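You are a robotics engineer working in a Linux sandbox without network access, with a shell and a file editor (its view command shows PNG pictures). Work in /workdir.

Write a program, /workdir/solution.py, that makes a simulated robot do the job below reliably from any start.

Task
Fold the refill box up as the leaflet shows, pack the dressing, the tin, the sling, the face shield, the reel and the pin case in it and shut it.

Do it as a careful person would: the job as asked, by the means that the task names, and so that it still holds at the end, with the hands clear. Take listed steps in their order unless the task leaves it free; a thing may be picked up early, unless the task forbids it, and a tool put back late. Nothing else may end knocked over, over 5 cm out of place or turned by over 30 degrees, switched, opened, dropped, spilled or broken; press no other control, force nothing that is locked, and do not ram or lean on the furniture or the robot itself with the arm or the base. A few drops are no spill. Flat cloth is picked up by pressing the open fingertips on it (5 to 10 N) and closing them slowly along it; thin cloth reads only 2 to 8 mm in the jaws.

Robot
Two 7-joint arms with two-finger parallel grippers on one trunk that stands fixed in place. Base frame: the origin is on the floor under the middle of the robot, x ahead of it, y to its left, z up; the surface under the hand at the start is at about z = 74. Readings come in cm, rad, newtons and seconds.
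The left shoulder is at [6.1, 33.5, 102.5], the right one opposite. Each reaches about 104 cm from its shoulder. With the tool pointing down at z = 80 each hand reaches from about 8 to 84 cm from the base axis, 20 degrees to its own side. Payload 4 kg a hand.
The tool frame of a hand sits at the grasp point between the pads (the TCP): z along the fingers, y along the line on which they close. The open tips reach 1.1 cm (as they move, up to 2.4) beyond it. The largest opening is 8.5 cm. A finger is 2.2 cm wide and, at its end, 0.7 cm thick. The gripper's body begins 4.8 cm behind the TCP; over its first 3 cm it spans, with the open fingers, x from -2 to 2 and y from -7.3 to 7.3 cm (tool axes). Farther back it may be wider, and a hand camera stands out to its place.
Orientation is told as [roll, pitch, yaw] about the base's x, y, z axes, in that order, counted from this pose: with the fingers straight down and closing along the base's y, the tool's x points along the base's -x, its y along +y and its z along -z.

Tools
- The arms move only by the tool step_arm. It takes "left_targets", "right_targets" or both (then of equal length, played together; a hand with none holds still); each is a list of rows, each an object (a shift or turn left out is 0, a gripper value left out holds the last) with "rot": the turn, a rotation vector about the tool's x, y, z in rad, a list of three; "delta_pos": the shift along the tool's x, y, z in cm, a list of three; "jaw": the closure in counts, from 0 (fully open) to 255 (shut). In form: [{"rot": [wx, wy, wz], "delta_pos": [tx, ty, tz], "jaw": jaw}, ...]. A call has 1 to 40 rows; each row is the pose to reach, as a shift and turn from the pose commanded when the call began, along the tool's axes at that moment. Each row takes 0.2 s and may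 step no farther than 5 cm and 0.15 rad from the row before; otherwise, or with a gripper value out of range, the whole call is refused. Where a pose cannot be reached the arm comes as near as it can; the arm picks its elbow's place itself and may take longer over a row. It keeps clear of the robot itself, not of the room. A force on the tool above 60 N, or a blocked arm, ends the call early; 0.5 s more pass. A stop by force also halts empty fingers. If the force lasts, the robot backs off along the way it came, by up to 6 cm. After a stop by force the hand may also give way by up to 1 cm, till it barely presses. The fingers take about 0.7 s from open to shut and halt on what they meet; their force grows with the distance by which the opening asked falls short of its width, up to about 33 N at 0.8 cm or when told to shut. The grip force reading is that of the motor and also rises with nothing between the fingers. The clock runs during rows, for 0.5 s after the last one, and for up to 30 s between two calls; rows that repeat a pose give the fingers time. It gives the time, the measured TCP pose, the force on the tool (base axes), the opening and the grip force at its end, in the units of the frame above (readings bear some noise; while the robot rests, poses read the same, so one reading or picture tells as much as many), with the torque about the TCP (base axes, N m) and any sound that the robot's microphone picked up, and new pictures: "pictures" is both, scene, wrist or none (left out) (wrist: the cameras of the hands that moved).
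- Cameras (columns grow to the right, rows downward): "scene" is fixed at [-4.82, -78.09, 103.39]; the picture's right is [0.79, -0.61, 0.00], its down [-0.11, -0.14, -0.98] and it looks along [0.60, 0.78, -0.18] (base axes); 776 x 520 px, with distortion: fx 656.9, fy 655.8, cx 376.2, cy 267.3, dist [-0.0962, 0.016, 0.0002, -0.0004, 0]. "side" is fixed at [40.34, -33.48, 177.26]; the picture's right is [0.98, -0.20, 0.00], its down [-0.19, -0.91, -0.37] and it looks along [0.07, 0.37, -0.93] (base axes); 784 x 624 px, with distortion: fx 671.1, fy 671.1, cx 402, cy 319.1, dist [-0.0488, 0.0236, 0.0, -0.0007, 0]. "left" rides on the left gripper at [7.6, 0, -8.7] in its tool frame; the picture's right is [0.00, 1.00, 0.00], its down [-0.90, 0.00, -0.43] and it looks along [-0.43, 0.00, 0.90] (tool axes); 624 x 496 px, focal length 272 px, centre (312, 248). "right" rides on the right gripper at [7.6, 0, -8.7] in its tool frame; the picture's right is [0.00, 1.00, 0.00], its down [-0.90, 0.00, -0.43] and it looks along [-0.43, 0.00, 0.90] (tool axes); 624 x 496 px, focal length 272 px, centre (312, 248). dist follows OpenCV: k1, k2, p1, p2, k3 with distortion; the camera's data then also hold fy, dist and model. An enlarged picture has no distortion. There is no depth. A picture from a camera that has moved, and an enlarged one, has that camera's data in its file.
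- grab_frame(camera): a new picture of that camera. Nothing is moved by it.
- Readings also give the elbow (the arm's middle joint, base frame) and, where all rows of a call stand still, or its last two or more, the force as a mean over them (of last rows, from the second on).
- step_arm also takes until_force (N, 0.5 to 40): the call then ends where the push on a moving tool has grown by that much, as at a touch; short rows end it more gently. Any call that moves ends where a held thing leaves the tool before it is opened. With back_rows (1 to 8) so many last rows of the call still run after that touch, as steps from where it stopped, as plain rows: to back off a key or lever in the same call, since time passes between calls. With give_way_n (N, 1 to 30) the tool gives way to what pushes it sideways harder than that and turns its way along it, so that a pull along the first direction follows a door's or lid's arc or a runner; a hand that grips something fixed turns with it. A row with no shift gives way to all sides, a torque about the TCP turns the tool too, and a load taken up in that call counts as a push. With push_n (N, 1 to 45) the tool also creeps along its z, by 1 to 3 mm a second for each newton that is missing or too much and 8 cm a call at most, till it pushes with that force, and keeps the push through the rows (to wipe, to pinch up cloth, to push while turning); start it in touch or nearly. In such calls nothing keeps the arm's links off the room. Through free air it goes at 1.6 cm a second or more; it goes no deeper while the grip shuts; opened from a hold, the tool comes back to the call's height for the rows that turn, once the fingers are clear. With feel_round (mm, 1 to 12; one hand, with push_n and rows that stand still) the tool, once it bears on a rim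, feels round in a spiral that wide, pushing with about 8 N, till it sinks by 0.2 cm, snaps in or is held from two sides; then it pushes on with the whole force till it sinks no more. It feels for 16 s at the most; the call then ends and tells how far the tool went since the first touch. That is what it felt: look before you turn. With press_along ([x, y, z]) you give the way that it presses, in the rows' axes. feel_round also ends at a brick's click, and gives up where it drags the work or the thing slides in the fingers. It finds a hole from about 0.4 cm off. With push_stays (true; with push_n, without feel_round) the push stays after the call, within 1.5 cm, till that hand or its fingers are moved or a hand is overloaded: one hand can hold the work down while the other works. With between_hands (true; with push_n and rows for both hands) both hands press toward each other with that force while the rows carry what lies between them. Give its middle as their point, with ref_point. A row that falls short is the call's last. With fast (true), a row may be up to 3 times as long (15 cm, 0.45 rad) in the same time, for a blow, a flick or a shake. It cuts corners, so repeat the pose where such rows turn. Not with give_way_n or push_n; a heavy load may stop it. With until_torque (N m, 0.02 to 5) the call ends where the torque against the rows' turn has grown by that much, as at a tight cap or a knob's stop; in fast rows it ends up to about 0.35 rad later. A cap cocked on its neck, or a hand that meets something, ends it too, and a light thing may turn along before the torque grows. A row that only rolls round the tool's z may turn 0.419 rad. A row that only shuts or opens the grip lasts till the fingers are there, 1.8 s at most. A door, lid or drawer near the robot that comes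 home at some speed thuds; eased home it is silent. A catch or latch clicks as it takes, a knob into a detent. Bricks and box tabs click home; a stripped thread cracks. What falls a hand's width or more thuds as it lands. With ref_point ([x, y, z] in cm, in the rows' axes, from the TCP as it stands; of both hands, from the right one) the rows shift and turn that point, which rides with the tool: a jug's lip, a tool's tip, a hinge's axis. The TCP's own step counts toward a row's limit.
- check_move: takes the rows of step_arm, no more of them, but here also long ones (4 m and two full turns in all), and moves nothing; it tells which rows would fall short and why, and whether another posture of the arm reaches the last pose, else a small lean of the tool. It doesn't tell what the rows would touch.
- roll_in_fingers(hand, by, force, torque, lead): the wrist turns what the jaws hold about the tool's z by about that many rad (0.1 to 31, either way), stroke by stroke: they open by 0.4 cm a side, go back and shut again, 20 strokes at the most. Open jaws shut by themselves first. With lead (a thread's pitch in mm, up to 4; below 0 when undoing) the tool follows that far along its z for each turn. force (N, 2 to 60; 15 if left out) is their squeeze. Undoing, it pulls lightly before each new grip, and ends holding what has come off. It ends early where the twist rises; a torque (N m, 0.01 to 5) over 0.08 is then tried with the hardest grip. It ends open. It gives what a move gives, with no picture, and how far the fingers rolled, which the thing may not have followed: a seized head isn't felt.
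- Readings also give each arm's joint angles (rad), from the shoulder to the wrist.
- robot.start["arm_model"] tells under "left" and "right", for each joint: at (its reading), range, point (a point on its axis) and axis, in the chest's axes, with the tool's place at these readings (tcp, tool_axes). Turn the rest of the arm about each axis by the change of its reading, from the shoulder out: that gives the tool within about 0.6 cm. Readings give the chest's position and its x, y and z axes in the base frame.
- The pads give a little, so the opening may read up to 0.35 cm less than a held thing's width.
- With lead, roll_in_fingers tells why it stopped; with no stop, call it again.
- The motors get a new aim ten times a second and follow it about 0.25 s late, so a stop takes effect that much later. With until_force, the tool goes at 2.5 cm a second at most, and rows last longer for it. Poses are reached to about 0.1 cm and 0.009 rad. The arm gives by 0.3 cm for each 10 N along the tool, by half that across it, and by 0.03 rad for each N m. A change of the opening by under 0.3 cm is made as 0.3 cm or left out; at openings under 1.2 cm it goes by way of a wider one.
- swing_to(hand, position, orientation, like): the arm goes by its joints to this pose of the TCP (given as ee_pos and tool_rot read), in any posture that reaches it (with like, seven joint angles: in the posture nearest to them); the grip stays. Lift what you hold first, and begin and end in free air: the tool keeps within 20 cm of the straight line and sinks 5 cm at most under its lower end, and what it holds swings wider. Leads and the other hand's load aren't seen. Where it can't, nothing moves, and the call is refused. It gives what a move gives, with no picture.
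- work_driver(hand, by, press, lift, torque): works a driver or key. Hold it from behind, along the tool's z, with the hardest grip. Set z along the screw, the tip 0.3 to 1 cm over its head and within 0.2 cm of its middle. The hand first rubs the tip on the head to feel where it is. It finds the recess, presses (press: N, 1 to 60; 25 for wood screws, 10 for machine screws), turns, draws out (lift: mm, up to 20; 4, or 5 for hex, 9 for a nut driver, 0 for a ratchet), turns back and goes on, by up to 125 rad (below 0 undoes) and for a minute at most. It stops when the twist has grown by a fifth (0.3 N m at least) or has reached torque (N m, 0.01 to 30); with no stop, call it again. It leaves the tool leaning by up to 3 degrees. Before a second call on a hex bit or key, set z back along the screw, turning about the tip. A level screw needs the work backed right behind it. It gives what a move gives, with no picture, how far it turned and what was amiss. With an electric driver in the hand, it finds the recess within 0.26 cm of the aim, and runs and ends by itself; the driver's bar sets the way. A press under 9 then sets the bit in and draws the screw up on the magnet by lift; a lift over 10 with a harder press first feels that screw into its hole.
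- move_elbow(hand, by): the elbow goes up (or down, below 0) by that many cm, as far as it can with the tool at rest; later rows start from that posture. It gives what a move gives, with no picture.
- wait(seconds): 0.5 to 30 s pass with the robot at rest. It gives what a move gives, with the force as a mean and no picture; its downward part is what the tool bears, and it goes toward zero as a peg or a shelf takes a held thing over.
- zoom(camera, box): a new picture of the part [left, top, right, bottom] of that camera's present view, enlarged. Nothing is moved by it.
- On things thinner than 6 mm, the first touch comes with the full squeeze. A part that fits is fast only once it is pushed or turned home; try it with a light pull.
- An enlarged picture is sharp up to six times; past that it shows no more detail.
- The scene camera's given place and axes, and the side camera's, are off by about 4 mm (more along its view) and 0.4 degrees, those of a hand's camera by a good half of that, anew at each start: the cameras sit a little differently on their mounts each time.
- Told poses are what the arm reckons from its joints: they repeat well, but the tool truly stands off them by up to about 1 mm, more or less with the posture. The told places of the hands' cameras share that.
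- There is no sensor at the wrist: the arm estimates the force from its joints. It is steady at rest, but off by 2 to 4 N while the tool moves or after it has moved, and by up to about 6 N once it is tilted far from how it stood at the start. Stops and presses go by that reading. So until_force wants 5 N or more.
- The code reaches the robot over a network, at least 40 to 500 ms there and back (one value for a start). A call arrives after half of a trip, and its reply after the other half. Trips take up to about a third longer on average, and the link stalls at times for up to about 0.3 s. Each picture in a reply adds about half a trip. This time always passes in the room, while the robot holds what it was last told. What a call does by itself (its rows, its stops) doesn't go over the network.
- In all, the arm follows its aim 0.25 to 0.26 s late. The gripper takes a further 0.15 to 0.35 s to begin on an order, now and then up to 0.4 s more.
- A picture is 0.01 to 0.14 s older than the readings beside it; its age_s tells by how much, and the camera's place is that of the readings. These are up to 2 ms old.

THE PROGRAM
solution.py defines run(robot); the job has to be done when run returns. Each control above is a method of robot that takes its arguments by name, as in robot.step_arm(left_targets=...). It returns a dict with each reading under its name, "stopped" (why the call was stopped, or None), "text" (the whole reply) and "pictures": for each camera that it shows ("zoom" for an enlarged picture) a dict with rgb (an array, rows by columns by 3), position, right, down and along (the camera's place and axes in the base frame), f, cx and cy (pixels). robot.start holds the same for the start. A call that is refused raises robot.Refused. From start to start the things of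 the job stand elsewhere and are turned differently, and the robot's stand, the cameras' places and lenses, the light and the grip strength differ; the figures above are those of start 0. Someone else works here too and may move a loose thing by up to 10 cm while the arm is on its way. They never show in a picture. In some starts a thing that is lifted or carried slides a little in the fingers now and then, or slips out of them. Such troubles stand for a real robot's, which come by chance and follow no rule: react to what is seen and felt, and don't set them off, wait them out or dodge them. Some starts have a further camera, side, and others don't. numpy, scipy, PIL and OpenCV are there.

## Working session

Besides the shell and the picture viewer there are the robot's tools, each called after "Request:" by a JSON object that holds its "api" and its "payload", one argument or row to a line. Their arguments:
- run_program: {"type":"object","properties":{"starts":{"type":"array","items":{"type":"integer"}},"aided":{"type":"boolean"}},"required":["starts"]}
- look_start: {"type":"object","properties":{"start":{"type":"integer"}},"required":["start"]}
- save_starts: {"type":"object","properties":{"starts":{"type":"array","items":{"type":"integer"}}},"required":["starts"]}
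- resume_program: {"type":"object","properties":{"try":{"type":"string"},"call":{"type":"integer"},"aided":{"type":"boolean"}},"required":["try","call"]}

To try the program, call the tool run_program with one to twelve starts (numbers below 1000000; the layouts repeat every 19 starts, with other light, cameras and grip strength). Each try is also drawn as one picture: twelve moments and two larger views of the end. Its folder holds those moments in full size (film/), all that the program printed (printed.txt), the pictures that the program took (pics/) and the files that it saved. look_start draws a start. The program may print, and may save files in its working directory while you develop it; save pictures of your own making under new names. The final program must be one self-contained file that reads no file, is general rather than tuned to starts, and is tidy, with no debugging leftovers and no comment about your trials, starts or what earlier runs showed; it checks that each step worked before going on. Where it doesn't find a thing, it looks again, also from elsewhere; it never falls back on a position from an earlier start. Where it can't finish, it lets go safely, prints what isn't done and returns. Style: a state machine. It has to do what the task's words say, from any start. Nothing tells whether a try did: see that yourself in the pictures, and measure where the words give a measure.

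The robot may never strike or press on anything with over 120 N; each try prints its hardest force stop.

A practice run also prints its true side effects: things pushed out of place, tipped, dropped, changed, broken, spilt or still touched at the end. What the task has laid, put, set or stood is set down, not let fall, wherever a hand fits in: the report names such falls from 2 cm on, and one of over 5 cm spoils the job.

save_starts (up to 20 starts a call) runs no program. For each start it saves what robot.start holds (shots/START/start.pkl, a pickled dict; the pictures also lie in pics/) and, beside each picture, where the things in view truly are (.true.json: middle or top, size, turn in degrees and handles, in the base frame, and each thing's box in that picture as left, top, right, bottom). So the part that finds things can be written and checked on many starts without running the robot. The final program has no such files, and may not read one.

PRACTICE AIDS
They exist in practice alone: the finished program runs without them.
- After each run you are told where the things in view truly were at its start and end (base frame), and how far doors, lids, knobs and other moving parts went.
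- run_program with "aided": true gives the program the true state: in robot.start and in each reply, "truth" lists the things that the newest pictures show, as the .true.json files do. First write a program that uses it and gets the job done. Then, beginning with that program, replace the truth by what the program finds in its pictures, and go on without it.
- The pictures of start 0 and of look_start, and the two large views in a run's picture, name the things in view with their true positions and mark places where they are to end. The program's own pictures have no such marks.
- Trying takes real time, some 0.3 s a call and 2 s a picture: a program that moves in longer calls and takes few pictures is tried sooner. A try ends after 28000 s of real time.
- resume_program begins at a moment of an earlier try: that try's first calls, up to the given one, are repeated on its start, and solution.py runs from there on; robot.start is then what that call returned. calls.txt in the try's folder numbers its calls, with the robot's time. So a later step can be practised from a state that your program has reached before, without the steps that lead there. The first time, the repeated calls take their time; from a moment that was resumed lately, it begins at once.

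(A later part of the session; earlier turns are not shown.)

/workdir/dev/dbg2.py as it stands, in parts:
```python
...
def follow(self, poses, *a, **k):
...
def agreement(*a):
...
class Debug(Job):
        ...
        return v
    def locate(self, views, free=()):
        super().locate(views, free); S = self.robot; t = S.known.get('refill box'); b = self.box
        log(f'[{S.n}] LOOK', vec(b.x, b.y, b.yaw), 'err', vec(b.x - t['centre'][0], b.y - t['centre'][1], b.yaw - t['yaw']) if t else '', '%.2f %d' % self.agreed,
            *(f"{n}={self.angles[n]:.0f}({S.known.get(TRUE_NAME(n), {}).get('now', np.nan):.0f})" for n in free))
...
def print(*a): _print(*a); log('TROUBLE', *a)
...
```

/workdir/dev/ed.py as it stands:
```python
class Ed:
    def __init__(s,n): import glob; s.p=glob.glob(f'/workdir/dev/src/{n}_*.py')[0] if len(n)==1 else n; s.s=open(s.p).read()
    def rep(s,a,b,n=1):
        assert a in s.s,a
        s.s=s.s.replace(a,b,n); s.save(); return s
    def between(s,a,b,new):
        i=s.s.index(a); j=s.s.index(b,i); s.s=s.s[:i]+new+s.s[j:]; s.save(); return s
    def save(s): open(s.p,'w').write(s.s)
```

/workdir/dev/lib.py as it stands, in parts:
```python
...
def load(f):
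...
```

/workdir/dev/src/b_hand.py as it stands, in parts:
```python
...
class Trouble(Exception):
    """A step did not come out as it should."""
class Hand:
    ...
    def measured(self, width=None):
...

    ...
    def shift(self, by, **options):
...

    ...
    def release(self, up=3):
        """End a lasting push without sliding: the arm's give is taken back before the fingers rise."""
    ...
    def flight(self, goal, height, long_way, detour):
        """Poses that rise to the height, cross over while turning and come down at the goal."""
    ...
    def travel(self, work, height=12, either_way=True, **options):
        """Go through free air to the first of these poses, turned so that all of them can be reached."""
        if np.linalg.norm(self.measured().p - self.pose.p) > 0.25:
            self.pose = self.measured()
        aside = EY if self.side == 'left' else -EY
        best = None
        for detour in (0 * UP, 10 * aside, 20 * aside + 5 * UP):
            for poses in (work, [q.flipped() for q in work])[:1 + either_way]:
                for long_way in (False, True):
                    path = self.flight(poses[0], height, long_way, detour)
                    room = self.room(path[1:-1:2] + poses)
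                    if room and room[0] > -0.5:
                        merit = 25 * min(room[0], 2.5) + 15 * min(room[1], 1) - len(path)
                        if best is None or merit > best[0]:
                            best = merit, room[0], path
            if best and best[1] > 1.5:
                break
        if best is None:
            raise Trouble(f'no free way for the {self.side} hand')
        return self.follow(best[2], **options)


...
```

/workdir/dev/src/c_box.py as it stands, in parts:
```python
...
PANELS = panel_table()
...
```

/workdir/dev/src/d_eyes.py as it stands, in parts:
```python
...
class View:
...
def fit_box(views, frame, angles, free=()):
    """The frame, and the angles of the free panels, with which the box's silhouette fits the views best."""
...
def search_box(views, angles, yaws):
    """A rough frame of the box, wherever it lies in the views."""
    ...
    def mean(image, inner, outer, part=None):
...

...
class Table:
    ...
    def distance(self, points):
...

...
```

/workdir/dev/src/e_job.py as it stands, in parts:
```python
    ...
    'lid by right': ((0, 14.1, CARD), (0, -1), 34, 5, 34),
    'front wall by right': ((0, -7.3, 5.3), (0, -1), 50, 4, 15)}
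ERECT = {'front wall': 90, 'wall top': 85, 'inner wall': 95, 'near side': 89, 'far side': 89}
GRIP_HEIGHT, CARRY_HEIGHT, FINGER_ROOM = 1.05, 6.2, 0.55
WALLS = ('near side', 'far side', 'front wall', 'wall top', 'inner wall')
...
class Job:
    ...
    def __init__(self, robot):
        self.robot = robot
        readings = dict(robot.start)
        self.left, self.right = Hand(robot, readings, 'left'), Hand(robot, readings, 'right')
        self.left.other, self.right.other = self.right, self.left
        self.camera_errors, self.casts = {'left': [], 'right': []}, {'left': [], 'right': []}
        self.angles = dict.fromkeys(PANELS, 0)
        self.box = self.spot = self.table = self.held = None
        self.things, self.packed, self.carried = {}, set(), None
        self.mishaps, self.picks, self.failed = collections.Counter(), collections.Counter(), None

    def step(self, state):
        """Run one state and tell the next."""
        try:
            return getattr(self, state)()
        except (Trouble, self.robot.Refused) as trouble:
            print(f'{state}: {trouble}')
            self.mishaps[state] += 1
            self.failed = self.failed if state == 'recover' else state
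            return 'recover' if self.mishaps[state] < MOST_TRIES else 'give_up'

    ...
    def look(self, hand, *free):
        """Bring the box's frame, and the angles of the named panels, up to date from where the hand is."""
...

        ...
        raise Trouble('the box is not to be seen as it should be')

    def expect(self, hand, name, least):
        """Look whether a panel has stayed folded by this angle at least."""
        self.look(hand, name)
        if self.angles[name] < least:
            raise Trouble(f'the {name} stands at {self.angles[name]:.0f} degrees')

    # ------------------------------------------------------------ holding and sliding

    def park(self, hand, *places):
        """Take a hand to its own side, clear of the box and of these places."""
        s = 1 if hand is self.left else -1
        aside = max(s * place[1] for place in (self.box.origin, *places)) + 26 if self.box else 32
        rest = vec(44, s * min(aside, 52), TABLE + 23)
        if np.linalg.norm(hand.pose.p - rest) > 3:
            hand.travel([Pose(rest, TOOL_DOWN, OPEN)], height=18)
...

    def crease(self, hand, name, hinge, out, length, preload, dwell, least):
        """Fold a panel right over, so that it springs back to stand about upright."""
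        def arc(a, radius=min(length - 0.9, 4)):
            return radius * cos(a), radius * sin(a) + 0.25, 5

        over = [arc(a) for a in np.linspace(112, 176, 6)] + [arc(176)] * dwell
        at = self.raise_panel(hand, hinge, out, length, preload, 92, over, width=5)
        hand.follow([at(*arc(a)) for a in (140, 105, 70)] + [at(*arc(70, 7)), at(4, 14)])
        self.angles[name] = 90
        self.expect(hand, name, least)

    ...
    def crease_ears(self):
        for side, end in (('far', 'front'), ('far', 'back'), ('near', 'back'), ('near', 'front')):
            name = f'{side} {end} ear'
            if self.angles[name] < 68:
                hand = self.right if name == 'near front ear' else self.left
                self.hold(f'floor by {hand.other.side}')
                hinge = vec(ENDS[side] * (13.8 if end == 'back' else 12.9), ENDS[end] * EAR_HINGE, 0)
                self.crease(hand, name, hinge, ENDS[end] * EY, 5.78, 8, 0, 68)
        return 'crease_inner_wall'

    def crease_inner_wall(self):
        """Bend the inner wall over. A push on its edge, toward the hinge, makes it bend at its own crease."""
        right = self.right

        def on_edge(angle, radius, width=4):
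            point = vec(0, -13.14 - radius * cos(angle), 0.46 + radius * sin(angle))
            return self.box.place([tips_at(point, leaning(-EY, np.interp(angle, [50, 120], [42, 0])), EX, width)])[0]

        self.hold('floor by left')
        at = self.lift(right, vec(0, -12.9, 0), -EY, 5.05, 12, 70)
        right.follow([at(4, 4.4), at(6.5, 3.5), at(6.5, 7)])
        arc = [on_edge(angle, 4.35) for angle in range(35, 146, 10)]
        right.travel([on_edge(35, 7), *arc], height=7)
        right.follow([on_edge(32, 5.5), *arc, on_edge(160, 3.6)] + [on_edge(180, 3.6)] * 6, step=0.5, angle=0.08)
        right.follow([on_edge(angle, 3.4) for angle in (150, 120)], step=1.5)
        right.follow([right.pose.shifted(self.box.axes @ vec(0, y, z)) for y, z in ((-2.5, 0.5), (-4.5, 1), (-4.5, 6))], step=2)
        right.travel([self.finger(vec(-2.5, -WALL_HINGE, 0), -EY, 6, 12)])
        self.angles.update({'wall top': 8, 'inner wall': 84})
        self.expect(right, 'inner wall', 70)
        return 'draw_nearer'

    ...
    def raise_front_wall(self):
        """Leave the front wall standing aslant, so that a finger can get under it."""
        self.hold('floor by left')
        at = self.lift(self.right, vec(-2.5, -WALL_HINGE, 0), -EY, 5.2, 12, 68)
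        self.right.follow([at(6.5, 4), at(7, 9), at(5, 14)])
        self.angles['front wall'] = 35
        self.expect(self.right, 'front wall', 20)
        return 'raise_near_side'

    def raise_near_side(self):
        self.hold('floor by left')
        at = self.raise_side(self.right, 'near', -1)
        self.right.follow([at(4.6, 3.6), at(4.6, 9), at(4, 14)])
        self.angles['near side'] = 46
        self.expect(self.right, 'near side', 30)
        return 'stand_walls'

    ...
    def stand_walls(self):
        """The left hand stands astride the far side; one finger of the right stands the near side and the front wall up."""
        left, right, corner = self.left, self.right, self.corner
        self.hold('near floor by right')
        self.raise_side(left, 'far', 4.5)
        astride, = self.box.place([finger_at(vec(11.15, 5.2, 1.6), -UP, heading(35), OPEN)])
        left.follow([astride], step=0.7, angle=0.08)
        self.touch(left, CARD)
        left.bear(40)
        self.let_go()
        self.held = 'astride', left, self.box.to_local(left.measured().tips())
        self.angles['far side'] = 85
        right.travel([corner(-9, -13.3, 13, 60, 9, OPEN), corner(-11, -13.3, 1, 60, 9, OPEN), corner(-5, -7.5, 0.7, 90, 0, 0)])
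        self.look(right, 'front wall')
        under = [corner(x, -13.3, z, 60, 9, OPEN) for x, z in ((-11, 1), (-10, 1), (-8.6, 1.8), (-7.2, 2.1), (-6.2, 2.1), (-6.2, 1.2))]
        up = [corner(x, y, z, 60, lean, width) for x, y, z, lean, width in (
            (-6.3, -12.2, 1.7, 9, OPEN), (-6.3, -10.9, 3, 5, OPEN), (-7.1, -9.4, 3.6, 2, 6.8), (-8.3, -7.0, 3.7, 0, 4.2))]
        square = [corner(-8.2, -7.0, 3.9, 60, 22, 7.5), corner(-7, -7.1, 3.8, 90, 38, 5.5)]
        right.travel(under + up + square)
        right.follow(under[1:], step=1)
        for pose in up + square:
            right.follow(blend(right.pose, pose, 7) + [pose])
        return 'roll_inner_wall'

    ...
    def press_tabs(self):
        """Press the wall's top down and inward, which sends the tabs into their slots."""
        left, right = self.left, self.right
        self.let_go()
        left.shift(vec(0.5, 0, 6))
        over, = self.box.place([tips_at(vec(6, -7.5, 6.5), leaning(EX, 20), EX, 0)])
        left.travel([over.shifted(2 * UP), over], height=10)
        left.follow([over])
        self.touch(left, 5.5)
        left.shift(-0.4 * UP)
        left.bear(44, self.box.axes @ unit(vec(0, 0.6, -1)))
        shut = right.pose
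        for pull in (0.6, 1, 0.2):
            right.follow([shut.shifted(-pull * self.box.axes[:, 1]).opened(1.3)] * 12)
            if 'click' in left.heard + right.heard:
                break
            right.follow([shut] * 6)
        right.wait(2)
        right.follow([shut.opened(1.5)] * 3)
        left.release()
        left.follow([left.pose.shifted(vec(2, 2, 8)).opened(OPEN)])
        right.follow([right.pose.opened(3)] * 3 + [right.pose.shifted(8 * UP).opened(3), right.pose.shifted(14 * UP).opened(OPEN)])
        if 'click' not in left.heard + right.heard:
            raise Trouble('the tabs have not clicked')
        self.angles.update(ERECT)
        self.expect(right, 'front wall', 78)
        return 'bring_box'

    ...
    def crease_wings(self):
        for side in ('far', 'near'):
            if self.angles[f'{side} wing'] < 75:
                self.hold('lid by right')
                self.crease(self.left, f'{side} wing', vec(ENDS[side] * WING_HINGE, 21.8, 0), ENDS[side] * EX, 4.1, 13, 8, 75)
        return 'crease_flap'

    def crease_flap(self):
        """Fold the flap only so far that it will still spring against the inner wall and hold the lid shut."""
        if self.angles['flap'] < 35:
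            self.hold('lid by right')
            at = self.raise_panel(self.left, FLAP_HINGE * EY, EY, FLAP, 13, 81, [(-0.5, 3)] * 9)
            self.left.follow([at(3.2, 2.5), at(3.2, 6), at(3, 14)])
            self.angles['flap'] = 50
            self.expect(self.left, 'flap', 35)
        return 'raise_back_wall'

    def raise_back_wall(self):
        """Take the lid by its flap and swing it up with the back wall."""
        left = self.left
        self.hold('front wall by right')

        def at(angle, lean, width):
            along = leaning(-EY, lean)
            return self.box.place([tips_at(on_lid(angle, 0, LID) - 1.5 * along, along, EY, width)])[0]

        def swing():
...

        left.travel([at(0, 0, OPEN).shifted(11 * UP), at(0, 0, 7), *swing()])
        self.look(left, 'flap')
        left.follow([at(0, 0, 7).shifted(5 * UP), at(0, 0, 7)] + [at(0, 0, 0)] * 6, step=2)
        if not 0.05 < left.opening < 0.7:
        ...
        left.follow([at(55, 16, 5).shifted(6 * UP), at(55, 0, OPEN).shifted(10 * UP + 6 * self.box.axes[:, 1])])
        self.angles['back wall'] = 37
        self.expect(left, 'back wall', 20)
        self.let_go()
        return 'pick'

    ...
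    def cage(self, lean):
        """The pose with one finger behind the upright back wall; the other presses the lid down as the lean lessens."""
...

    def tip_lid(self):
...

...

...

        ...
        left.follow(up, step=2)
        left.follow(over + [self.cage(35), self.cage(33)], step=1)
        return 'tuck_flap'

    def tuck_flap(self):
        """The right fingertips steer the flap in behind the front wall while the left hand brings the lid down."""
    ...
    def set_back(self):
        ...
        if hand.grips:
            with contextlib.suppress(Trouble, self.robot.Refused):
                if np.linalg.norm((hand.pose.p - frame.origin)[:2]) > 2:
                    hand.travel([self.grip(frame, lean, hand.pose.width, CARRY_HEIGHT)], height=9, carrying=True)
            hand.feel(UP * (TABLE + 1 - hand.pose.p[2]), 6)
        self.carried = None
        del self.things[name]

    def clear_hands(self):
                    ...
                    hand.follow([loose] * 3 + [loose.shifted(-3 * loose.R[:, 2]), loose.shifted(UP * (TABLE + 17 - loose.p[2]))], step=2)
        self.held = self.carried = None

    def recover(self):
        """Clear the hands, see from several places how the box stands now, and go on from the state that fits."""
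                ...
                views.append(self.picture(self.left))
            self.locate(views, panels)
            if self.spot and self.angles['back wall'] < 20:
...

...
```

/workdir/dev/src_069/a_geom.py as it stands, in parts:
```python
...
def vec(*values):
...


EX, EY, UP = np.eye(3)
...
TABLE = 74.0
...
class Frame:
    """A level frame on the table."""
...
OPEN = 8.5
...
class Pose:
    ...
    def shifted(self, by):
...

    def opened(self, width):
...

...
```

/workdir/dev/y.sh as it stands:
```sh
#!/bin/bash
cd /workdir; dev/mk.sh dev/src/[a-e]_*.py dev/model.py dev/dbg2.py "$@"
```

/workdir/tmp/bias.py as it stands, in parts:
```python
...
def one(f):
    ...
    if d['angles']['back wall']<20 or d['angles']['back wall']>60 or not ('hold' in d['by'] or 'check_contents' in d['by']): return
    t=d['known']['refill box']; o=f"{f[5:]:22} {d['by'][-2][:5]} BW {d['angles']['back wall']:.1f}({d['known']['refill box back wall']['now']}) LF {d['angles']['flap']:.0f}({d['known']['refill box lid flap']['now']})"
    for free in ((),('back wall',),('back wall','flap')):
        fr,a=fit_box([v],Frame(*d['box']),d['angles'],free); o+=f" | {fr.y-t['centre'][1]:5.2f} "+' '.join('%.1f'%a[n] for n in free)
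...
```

View /workdir/tmp/a.png

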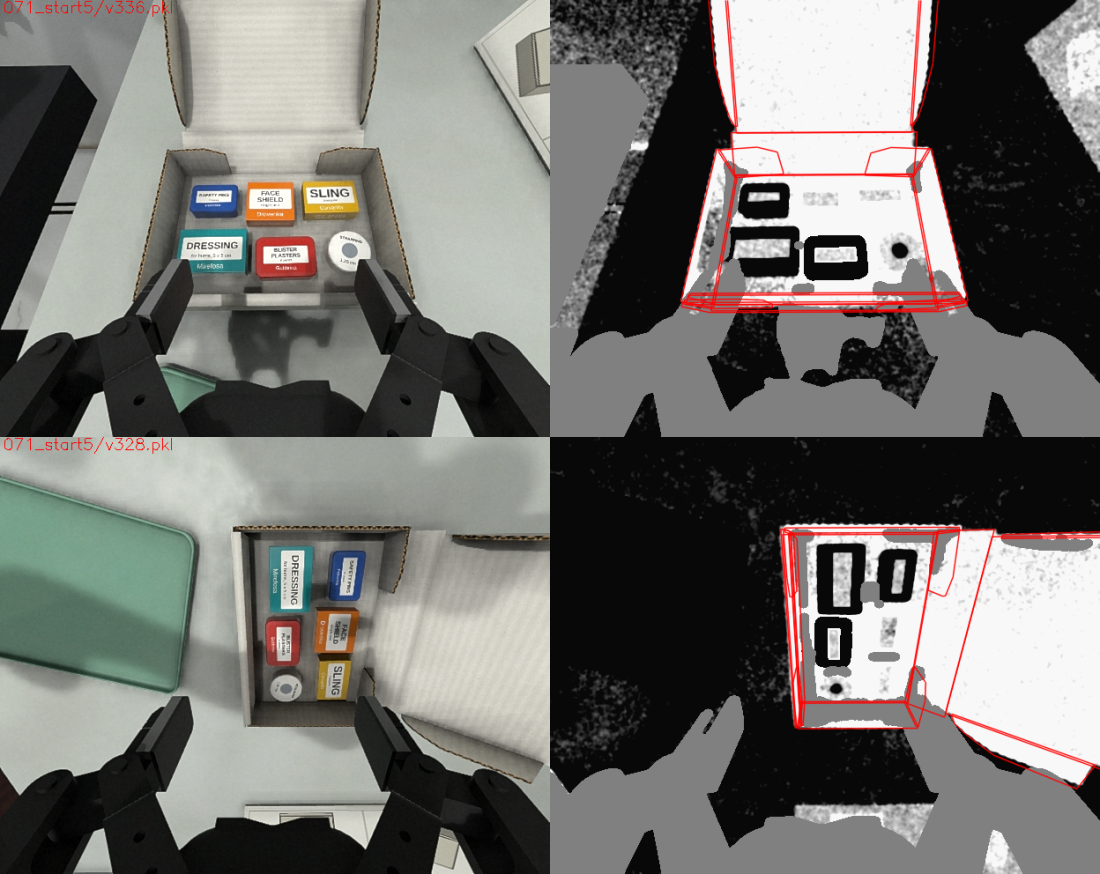

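```bash
cd /workdir && sed -i "s/d\['known'\]\['refill box back wall'\]\['now'\]/d['known'].get('back wall',{}).get('now')/; s/d\['known'\]\['refill box lid flap'\]\['now'\]/d['known'].get('lid flap',{}).get('now')/; s/(),('back wall',),('back wall','flap')/(),('back wall',),('near wing','far wing')/; s/ LF {/ W {d['angles']['near wing']:.0f} {d['angles']['far wing']:.0f} FW {d['angles']['front wall']:.0f} LF {/" tmp/bias.py && python3 tmp/bias.py '069_*' '071_*' 066_start0
```

```text
069_start2/v335.pkl    step BW 34.5(37.0) W 92 90 FW 93 LF 49(51.1) | -0.25  | -0.28 33.5 | -0.28 92.5 93.5
069_start2/v337.pkl    check BW 34.5(37.0) W 92 90 FW 93 LF 49(51.1) | -0.33  | -0.30 33.5 | -0.33 91.5 91.5
069_start2/v340.pkl    check BW 34.5(37.0) W 92 90 FW 93 LF 49(51.1) | -0.15  | -0.15 34.5 | -0.18 91.5 94.0
069_start2/v343.pkl    check BW 34.5(37.0) W 92 90 FW 93 LF 49(51.1) | -0.25  | -0.25 33.5 | -0.28 92.5 94.5
069_start2/v345.pkl    hold BW 34.5(37.0) W 92 90 FW 93 LF 49(51.1) |  0.20  |  0.20 34.5 |  0.20 91.0 90.5
069_start3/v327.pkl    step BW 34.5(35.9) W 90 90 FW 92 LF 47(50.4) | -0.25  | -0.30 32.5 | -0.33 92.0 94.5
069_start3/v330.pkl    check BW 34.5(35.9) W 90 90 FW 92 LF 47(50.4) | -0.20  | -0.20 34.5 | -0.23 90.5 94.5
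069_start3/v333.pkl    check BW 34.5(35.9) W 90 90 FW 92 LF 47(50.4) | -0.30  | -0.28 31.0 | -0.30 90.5 92.0
069_start3/v335.pkl    hold BW 34.5(35.9) W 90 90 FW 92 LF 47(50.4) |  0.20  |  0.05 32.5 |  0.10 94.5 91.0
069_start4/v342.pkl    step BW 36.0(36.3) W 91 90 FW 92 LF 48(50.6) | -0.13  | -0.15 34.0 | -0.18 92.0 97.0
069_start4/v344.pkl    check BW 36.0(36.3) W 91 90 FW 92 LF 48(50.6) | -0.20  | -0.20 34.0 | -0.20 91.0 92.0
069_start4/v347.pkl    check BW 36.0(36.3) W 91 90 FW 92 LF 48(50.6) | -0.03  | -0.03 36.0 | -0.03 91.0 93.5
069_start4/v350.pkl    hold BW 36.0(36.3) W 91 90 FW 92 LF 48(50.6) |  0.22  | -0.05 33.0 | -0.05 95.0 93.5
069_start7/v334.pkl    step BW 37.0(36.4) W 90 91 FW 90 LF 46(51.3) | -0.08  | -0.08 35.5 | -0.08 91.5 93.0
069_start7/v337.pkl    hold BW 37.0(36.4) W 90 91 FW 90 LF 46(51.3) |  0.18  |  0.02 34.5 |  0.07 91.5 95.0
071_start11/v353.pkl   step BW 35.5(37.0) W 90 90 FW 92 LF 48(51.1) | -0.15  | -0.18 33.5 | -0.18 92.0 94.5
071_start11/v355.pkl   check BW 35.5(37.0) W 90 90 FW 92 LF 48(51.1) | -0.13  | -0.15 33.0 | -0.15 90.5 91.5
071_start11/v358.pkl   check BW 35.5(37.0) W 90 90 FW 92 LF 48(51.1) | -0.18  | -0.18 35.5 | -0.18 90.5 94.5
071_start11/v361.pkl   hold BW 35.5(37.0) W 90 90 FW 92 LF 48(51.1) |  0.30  |  0.22 34.5 |  0.15 91.5 92.5
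071_start18/v387.pkl   step BW 37.0(36.5) W 92 90 FW 92 LF 50(51.3) | -0.18  | -0.23 34.5 | -0.20 95.0 93.5
071_start18/v389.pkl   hold BW 37.0(36.5) W 92 90 FW 92 LF 50(51.3) |  0.32  |  0.30 35.5 |  0.30 94.0 91.0
071_start5/v328.pkl    step BW 37.0(35.8) W 90 90 FW 92 LF 48(51.7) | -0.18  | -0.20 34.5 | -0.23 91.5 97.0
071_start5/v331.pkl    check BW 37.0(35.8) W 90 90 FW 92 LF 48(51.7) | -0.10  | -0.13 31.5 | -0.13 90.0 94.5
071_start5/v333.pkl    check BW 37.0(35.8) W 90 90 FW 92 LF 48(51.7) | -0.10  | -0.08 36.0 | -0.10 90.0 94.0
071_start5/v336.pkl    hold BW 37.0(35.8) W 90 90 FW 92 LF 48(51.7) |  0.32  |  0.20 34.5 |  0.25 92.5 93.0
071_start9/v335.pkl    step BW 37.0(36.3) W 90 90 FW 96 LF 48(51.3) | -0.40  | -0.43 33.0 | -0.43 93.0 97.0
071_start9/v338.pkl    check BW 37.0(36.3) W 90 90 FW 96 LF 48(51.3) | -0.50  | -0.50 37.0 | -0.50 90.0 95.0
071_start9/v341.pkl    check BW 37.0(36.3) W 90 90 FW 96 LF 48(51.3) | -0.50  | -0.50 32.5 | -0.50 90.0 92.5
071_start9/v343.pkl    hold BW 37.0(36.3) W 90 90 FW 96 LF 48(51.3) |  0.40  |  0.07 34.0 |  0.05 94.0 93.5
066_start0/v368.pkl    step BW 34.0(36.6) W 89 90 FW 93 LF 46(50.1) | -0.17  | -0.22 32.5 | -0.20 91.0 92.5
066_start0/v370.pkl    hold BW 34.0(36.6) W 89 90 FW 93 LF 46(50.1) |  0.33  |  0.33 34.0 |  0.23 89.5 91.0
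```

```bash
cd /workdir && cat > tmp/bias.py <<'P'
exec(open('/workdir/dev/lib.py').read())
import multiprocessing as mp
def one(f):
    v,d=load(f)
    if d['angles']['front wall']<80 or d['angles']['back wall']>60 or d['angles']['flap']<30 or not ('hold' in d['by'] or 'check_contents' in d['by']): return
    t=d['known']['refill box']; A=dict(d['angles'])
    A.update({'front wall':89.5,'near wing':93.5,'far wing':93.5,'flap':51,'back wall':36.5*(A['back wall']>20),'wall top':88,'inner wall':92})
    o=[]
    for a in (d['angles'],A):
        fr,_=fit_box([v],Frame(*d['box']),a,()); o+=[fr.x-t['centre'][0],fr.y-t['centre'][1]]
    return (('obl' if 'hold' in d['by'] else 'top'),A['back wall']),o
fs=[f for p in sys.argv[1:] for f in sorted(glob.glob(f'runs/{p}/v[2-9]*.pkl'))]
R=collections.defaultdict(list)
with mp.Pool(2) as P:
    for r in P.map(one,fs):
        if r: R[r[0]].append(r[1])
for k,r in R.items(): print(k,len(r),np.mean(r,0),np.std(r,0),np.array(r)[:,3])
P
python3 tmp/bias.py '069_*' '071_*' 066_start0
```

```text
('obl', 0.0) 10 [-0.    0.02 -0.   -0.03] [0.06 0.07 0.06 0.09] [ 0.1  -0.1  -0.1   0.   -0.17  0.12  0.   -0.03 -0.08 -0.02]
('top', np.float64(36.5)) 22 [ 0.01 -0.21  0.02  0.01] [0.07 0.12 0.07 0.06] [-0.   -0.03  0.12 -0.   -0.05  0.02 -0.05  0.02 -0.    0.15 -0.03  0.02  0.05  0.02 -0.08 -0.08  0.02  0.05 -0.   -0.05 -0.03  0.05]
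('obl', np.float64(36.5)) 9 [-0.03  0.27 -0.03  0.12] [0.05 0.07 0.04 0.09] [ 0.2   0.2   0.1   0.02  0.12  0.17  0.1  -0.05  0.23]
```

```bash
cd /workdir && python3 - <<'P'
exec(open('/workdir/dev/ed.py').read())
e=Ed('e')
e.rep("((0, -7.3, 5.3), (0, -1), 50, 4, 15)","((0, -7.45, 5.3), (0, -1), 50, 4, 15)")
e.rep("ERECT = {'front wall': 90, 'wall top': 85, 'inner wall': 95, 'near side': 89, 'far side': 89}","ERECT = {'front wall': 89.5, 'wall top': 88, 'inner wall': 92, 'near side': 89, 'far side': 89}")
e.between("    def expect(self","    # ------------------------------------------------------------ holding",'''    def expect(self, hand, name, usual, least):
        """Look whether a panel has stayed folded by the least angle. Near its usual angle, that one is the surer."""
        self.angles[name] = usual
        self.look(hand, name)
        if self.angles[name] < least:
            raise Trouble(f'the {name} stands at {self.angles[name]:.0f} degrees')
        if abs(self.angles[name] - usual) < 8:
            self.angles[name] = usual

''')
e.rep("def crease(self, hand, name, hinge, out, length, preload, dwell, least):","def crease(self, hand, name, hinge, out, length, preload, dwell, usual):")
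e.rep("""        self.angles[name] = 90
        self.expect(hand, name, least)""","""        self.expect(hand, name, usual, usual - 20)""")
e.rep("5.78, 8, 0, 68)","5.78, 8, 0, 88)").rep("4.1, 13, 8, 75)","4.1, 13, 8, 93.5)").rep("wing'] < 75:","wing'] < 74:")
e.rep("""        self.angles.update({'wall top': 8, 'inner wall': 84})
        self.expect(right, 'inner wall', 70)""","""        self.angles['wall top'] = 10
        self.expect(right, 'inner wall', 84, 70)""")
e.rep("""        self.angles['front wall'] = 35
        self.expect(self.right, 'front wall', 20)""","""        self.expect(self.right, 'front wall', 35, 20)""")
e.rep("""        self.angles['near side'] = 46
        self.expect(self.right, 'near side', 30)""","""        self.expect(self.right, 'near side', 46, 30)""")
e.rep("self.expect(right, 'front wall', 78)","self.expect(right, 'front wall', ERECT['front wall'], 78)")
e.rep("""            self.angles['flap'] = 50
            self.expect(self.left, 'flap', 35)""","""            self.expect(self.left, 'flap', 51, 35)""")
e.rep("""        self.angles['back wall'] = 37
        self.expect(left, 'back wall', 20)""","""        self.expect(left, 'back wall', 36.5, 20)""")
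e.rep("self.look(left, 'flap')","self.look(left)")
e.rep("[50, 120], [42, 0])","[50, 120], [42, 6])")
e.rep("range(35, 146, 10)","np.linspace(30, 145, 12)").rep("[on_edge(35, 7), *arc]","[on_edge(30, 7), *arc]").rep("on_edge(32, 5.5)","on_edge(27, 5.6)")
e.rep("left.follow([left.pose.shifted(vec(2, 2, 8)).opened(OPEN)])","left.shift(vec(0, 10, 5))")
e.rep("""        left, right, corner = self.left, self.right, self.corner
""","""        left, right, corner = self.left, self.right, self.corner
        if min(self.angles[name] for name in WALLS[:3]) > 78:            # only the tabs can keep them up so
            self.angles.update(ERECT)
            return 'bring_box'
""")
e.rep("""        left.follow(over + [self.cage(35), self.cage(33)], step=1)
""","""        left.follow(over + [self.cage(35), self.cage(33)], step=1)
        if self.right.measured().p[2] < self.right.pose.p[2] - 0.7:
            raise Trouble('the box has slid from under the right hand')
""")
e.rep("""        try:
            return getattr(self, state)()""","""        self.angles_before.setdefault(state, dict(self.angles))
        try:
            return getattr(self, state)()""")
e.rep("self.angles = dict.fromkeys(PANELS, 0)","self.angles, self.angles_before = dict.fromkeys(PANELS, 0), {}")
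e.between("    def locate(self","    def expect",'''    def locate(self, views, free=(), guesses=()):
        """Fit the box where it was, else search ever more widely; its angles may also be near one of the guesses."""
        for yaws in (None, range(-30, 31, 3), range(-180, 180, 5))[0 if self.box else 2:]:
            for guess in (self.angles, *guesses):
                rough = search_box(views, guess, np.add(yaws, self.box.yaw if self.box else 0)) if yaws else self.box
                frame, angles = fit_box(views, rough, guess, free)
                share, in_sight = agreement(views, frame, angles)
                stayed = self.box and self.box.distance(frame) < 1 and not guesses
                if share > (0.78 if stayed else 0.88) and in_sight > 200:
                    self.box, self.angles = frame, angles
                    return
        raise Trouble('the box is not to be seen as it should be')

''')
e.rep("self.locate(views, panels)","self.locate(views, panels, [self.angles_before.get(state, self.angles)])")
e.between("            with contextlib.suppress(Trouble, self.robot.Refused):\n                hand.release()","        self.held = self.carried = None\n\n    def recover",'''            with contextlib.suppress(Trouble, self.robot.Refused):
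                hand.release()
                if hand.pose.p[2] < TABLE + 15:
                    loose = hand.pose.opened(min(hand.opening + 1.2, OPEN))
                    hand.follow([loose] * 3 + [loose.shifted(-3 * loose.R[:, 2]), loose.shifted(UP * (TABLE + 17 - loose.p[2]))], step=2)
''')
b=Ed('b')
b.rep("""        for detour in (0 * UP, 10 * aside, 20 * aside + 5 * UP):
""","""        for detour, level in ((0 * UP, height), (10 * aside, height), (20 * aside + 5 * UP, height), (15 * aside + 8 * UP, 10)):
""").rep("self.flight(poses[0], height, long_way, detour)","self.flight(poses[0], level, long_way, detour)")
b.rep("""            if best and best[1] > 1.5:
                break""","""            if best and (best[1] > 1.5 or detour[2]):
                break""")
d=Ed('dev/dbg2.py')
d.rep("""    def locate(self, views, free=()):
        super().locate(views, free);""","""    def locate(self, views, free=(), guesses=()):
        super().locate(views, free, guesses);""")
P
cat > tmp/rec.py <<'P'
exec(open('/workdir/dev/lib.py').read())
V=[load(f) for f in sys.argv[1:]]; views=[v for v,_ in V]; d=V[-1][1]; box=Frame(*d['box']); print(d['known']['refill box']['centre'],d['known']['refill box']['yaw'])
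A=dict(d['angles']); A.update({'back wall':36.5,'lid':0,'flap':51})
for yaws in (None,range(-30,31,3)):
    t0=time.time(); rough=search_box(views,A,np.add(yaws,box.yaw)) if yaws else box
    fr,a=fit_box(views,rough,A,('back wall','lid','flap')); print(vec(rough.x,rough.y,rough.yaw),vec(fr.x,fr.y,fr.yaw),[round(a[n]) for n in ('back wall','lid','flap')],agreement(views,fr,a),time.time()-t0)
P
ls runs/071_start5/v36*; python3 tmp/rec.py runs/071_start5/v36[135].pkl
```

```text
runs/071_start5/v362.pkl
runs/071_start5/v364.pkl
runs/071_start5/v366.pkl
runs/071_start5/v368.pklTraceback (most recent call last):
  File "/workdir/tmp/rec.py", line 2, in <module>
    V=[load(f) for f in sys.argv[1:]]; views=[v for v,_ in V]; d=V[-1][1]; box=Frame(*d['box']); print(d['known']['refill box']['centre'],d['known']['refill box']['yaw'])
       ~~~~^^^
  File "<string>", line 22, in load
FileNotFoundError: [Errno 2] No such file or directory: 'runs/071_start5/v36[135].pkl'
```

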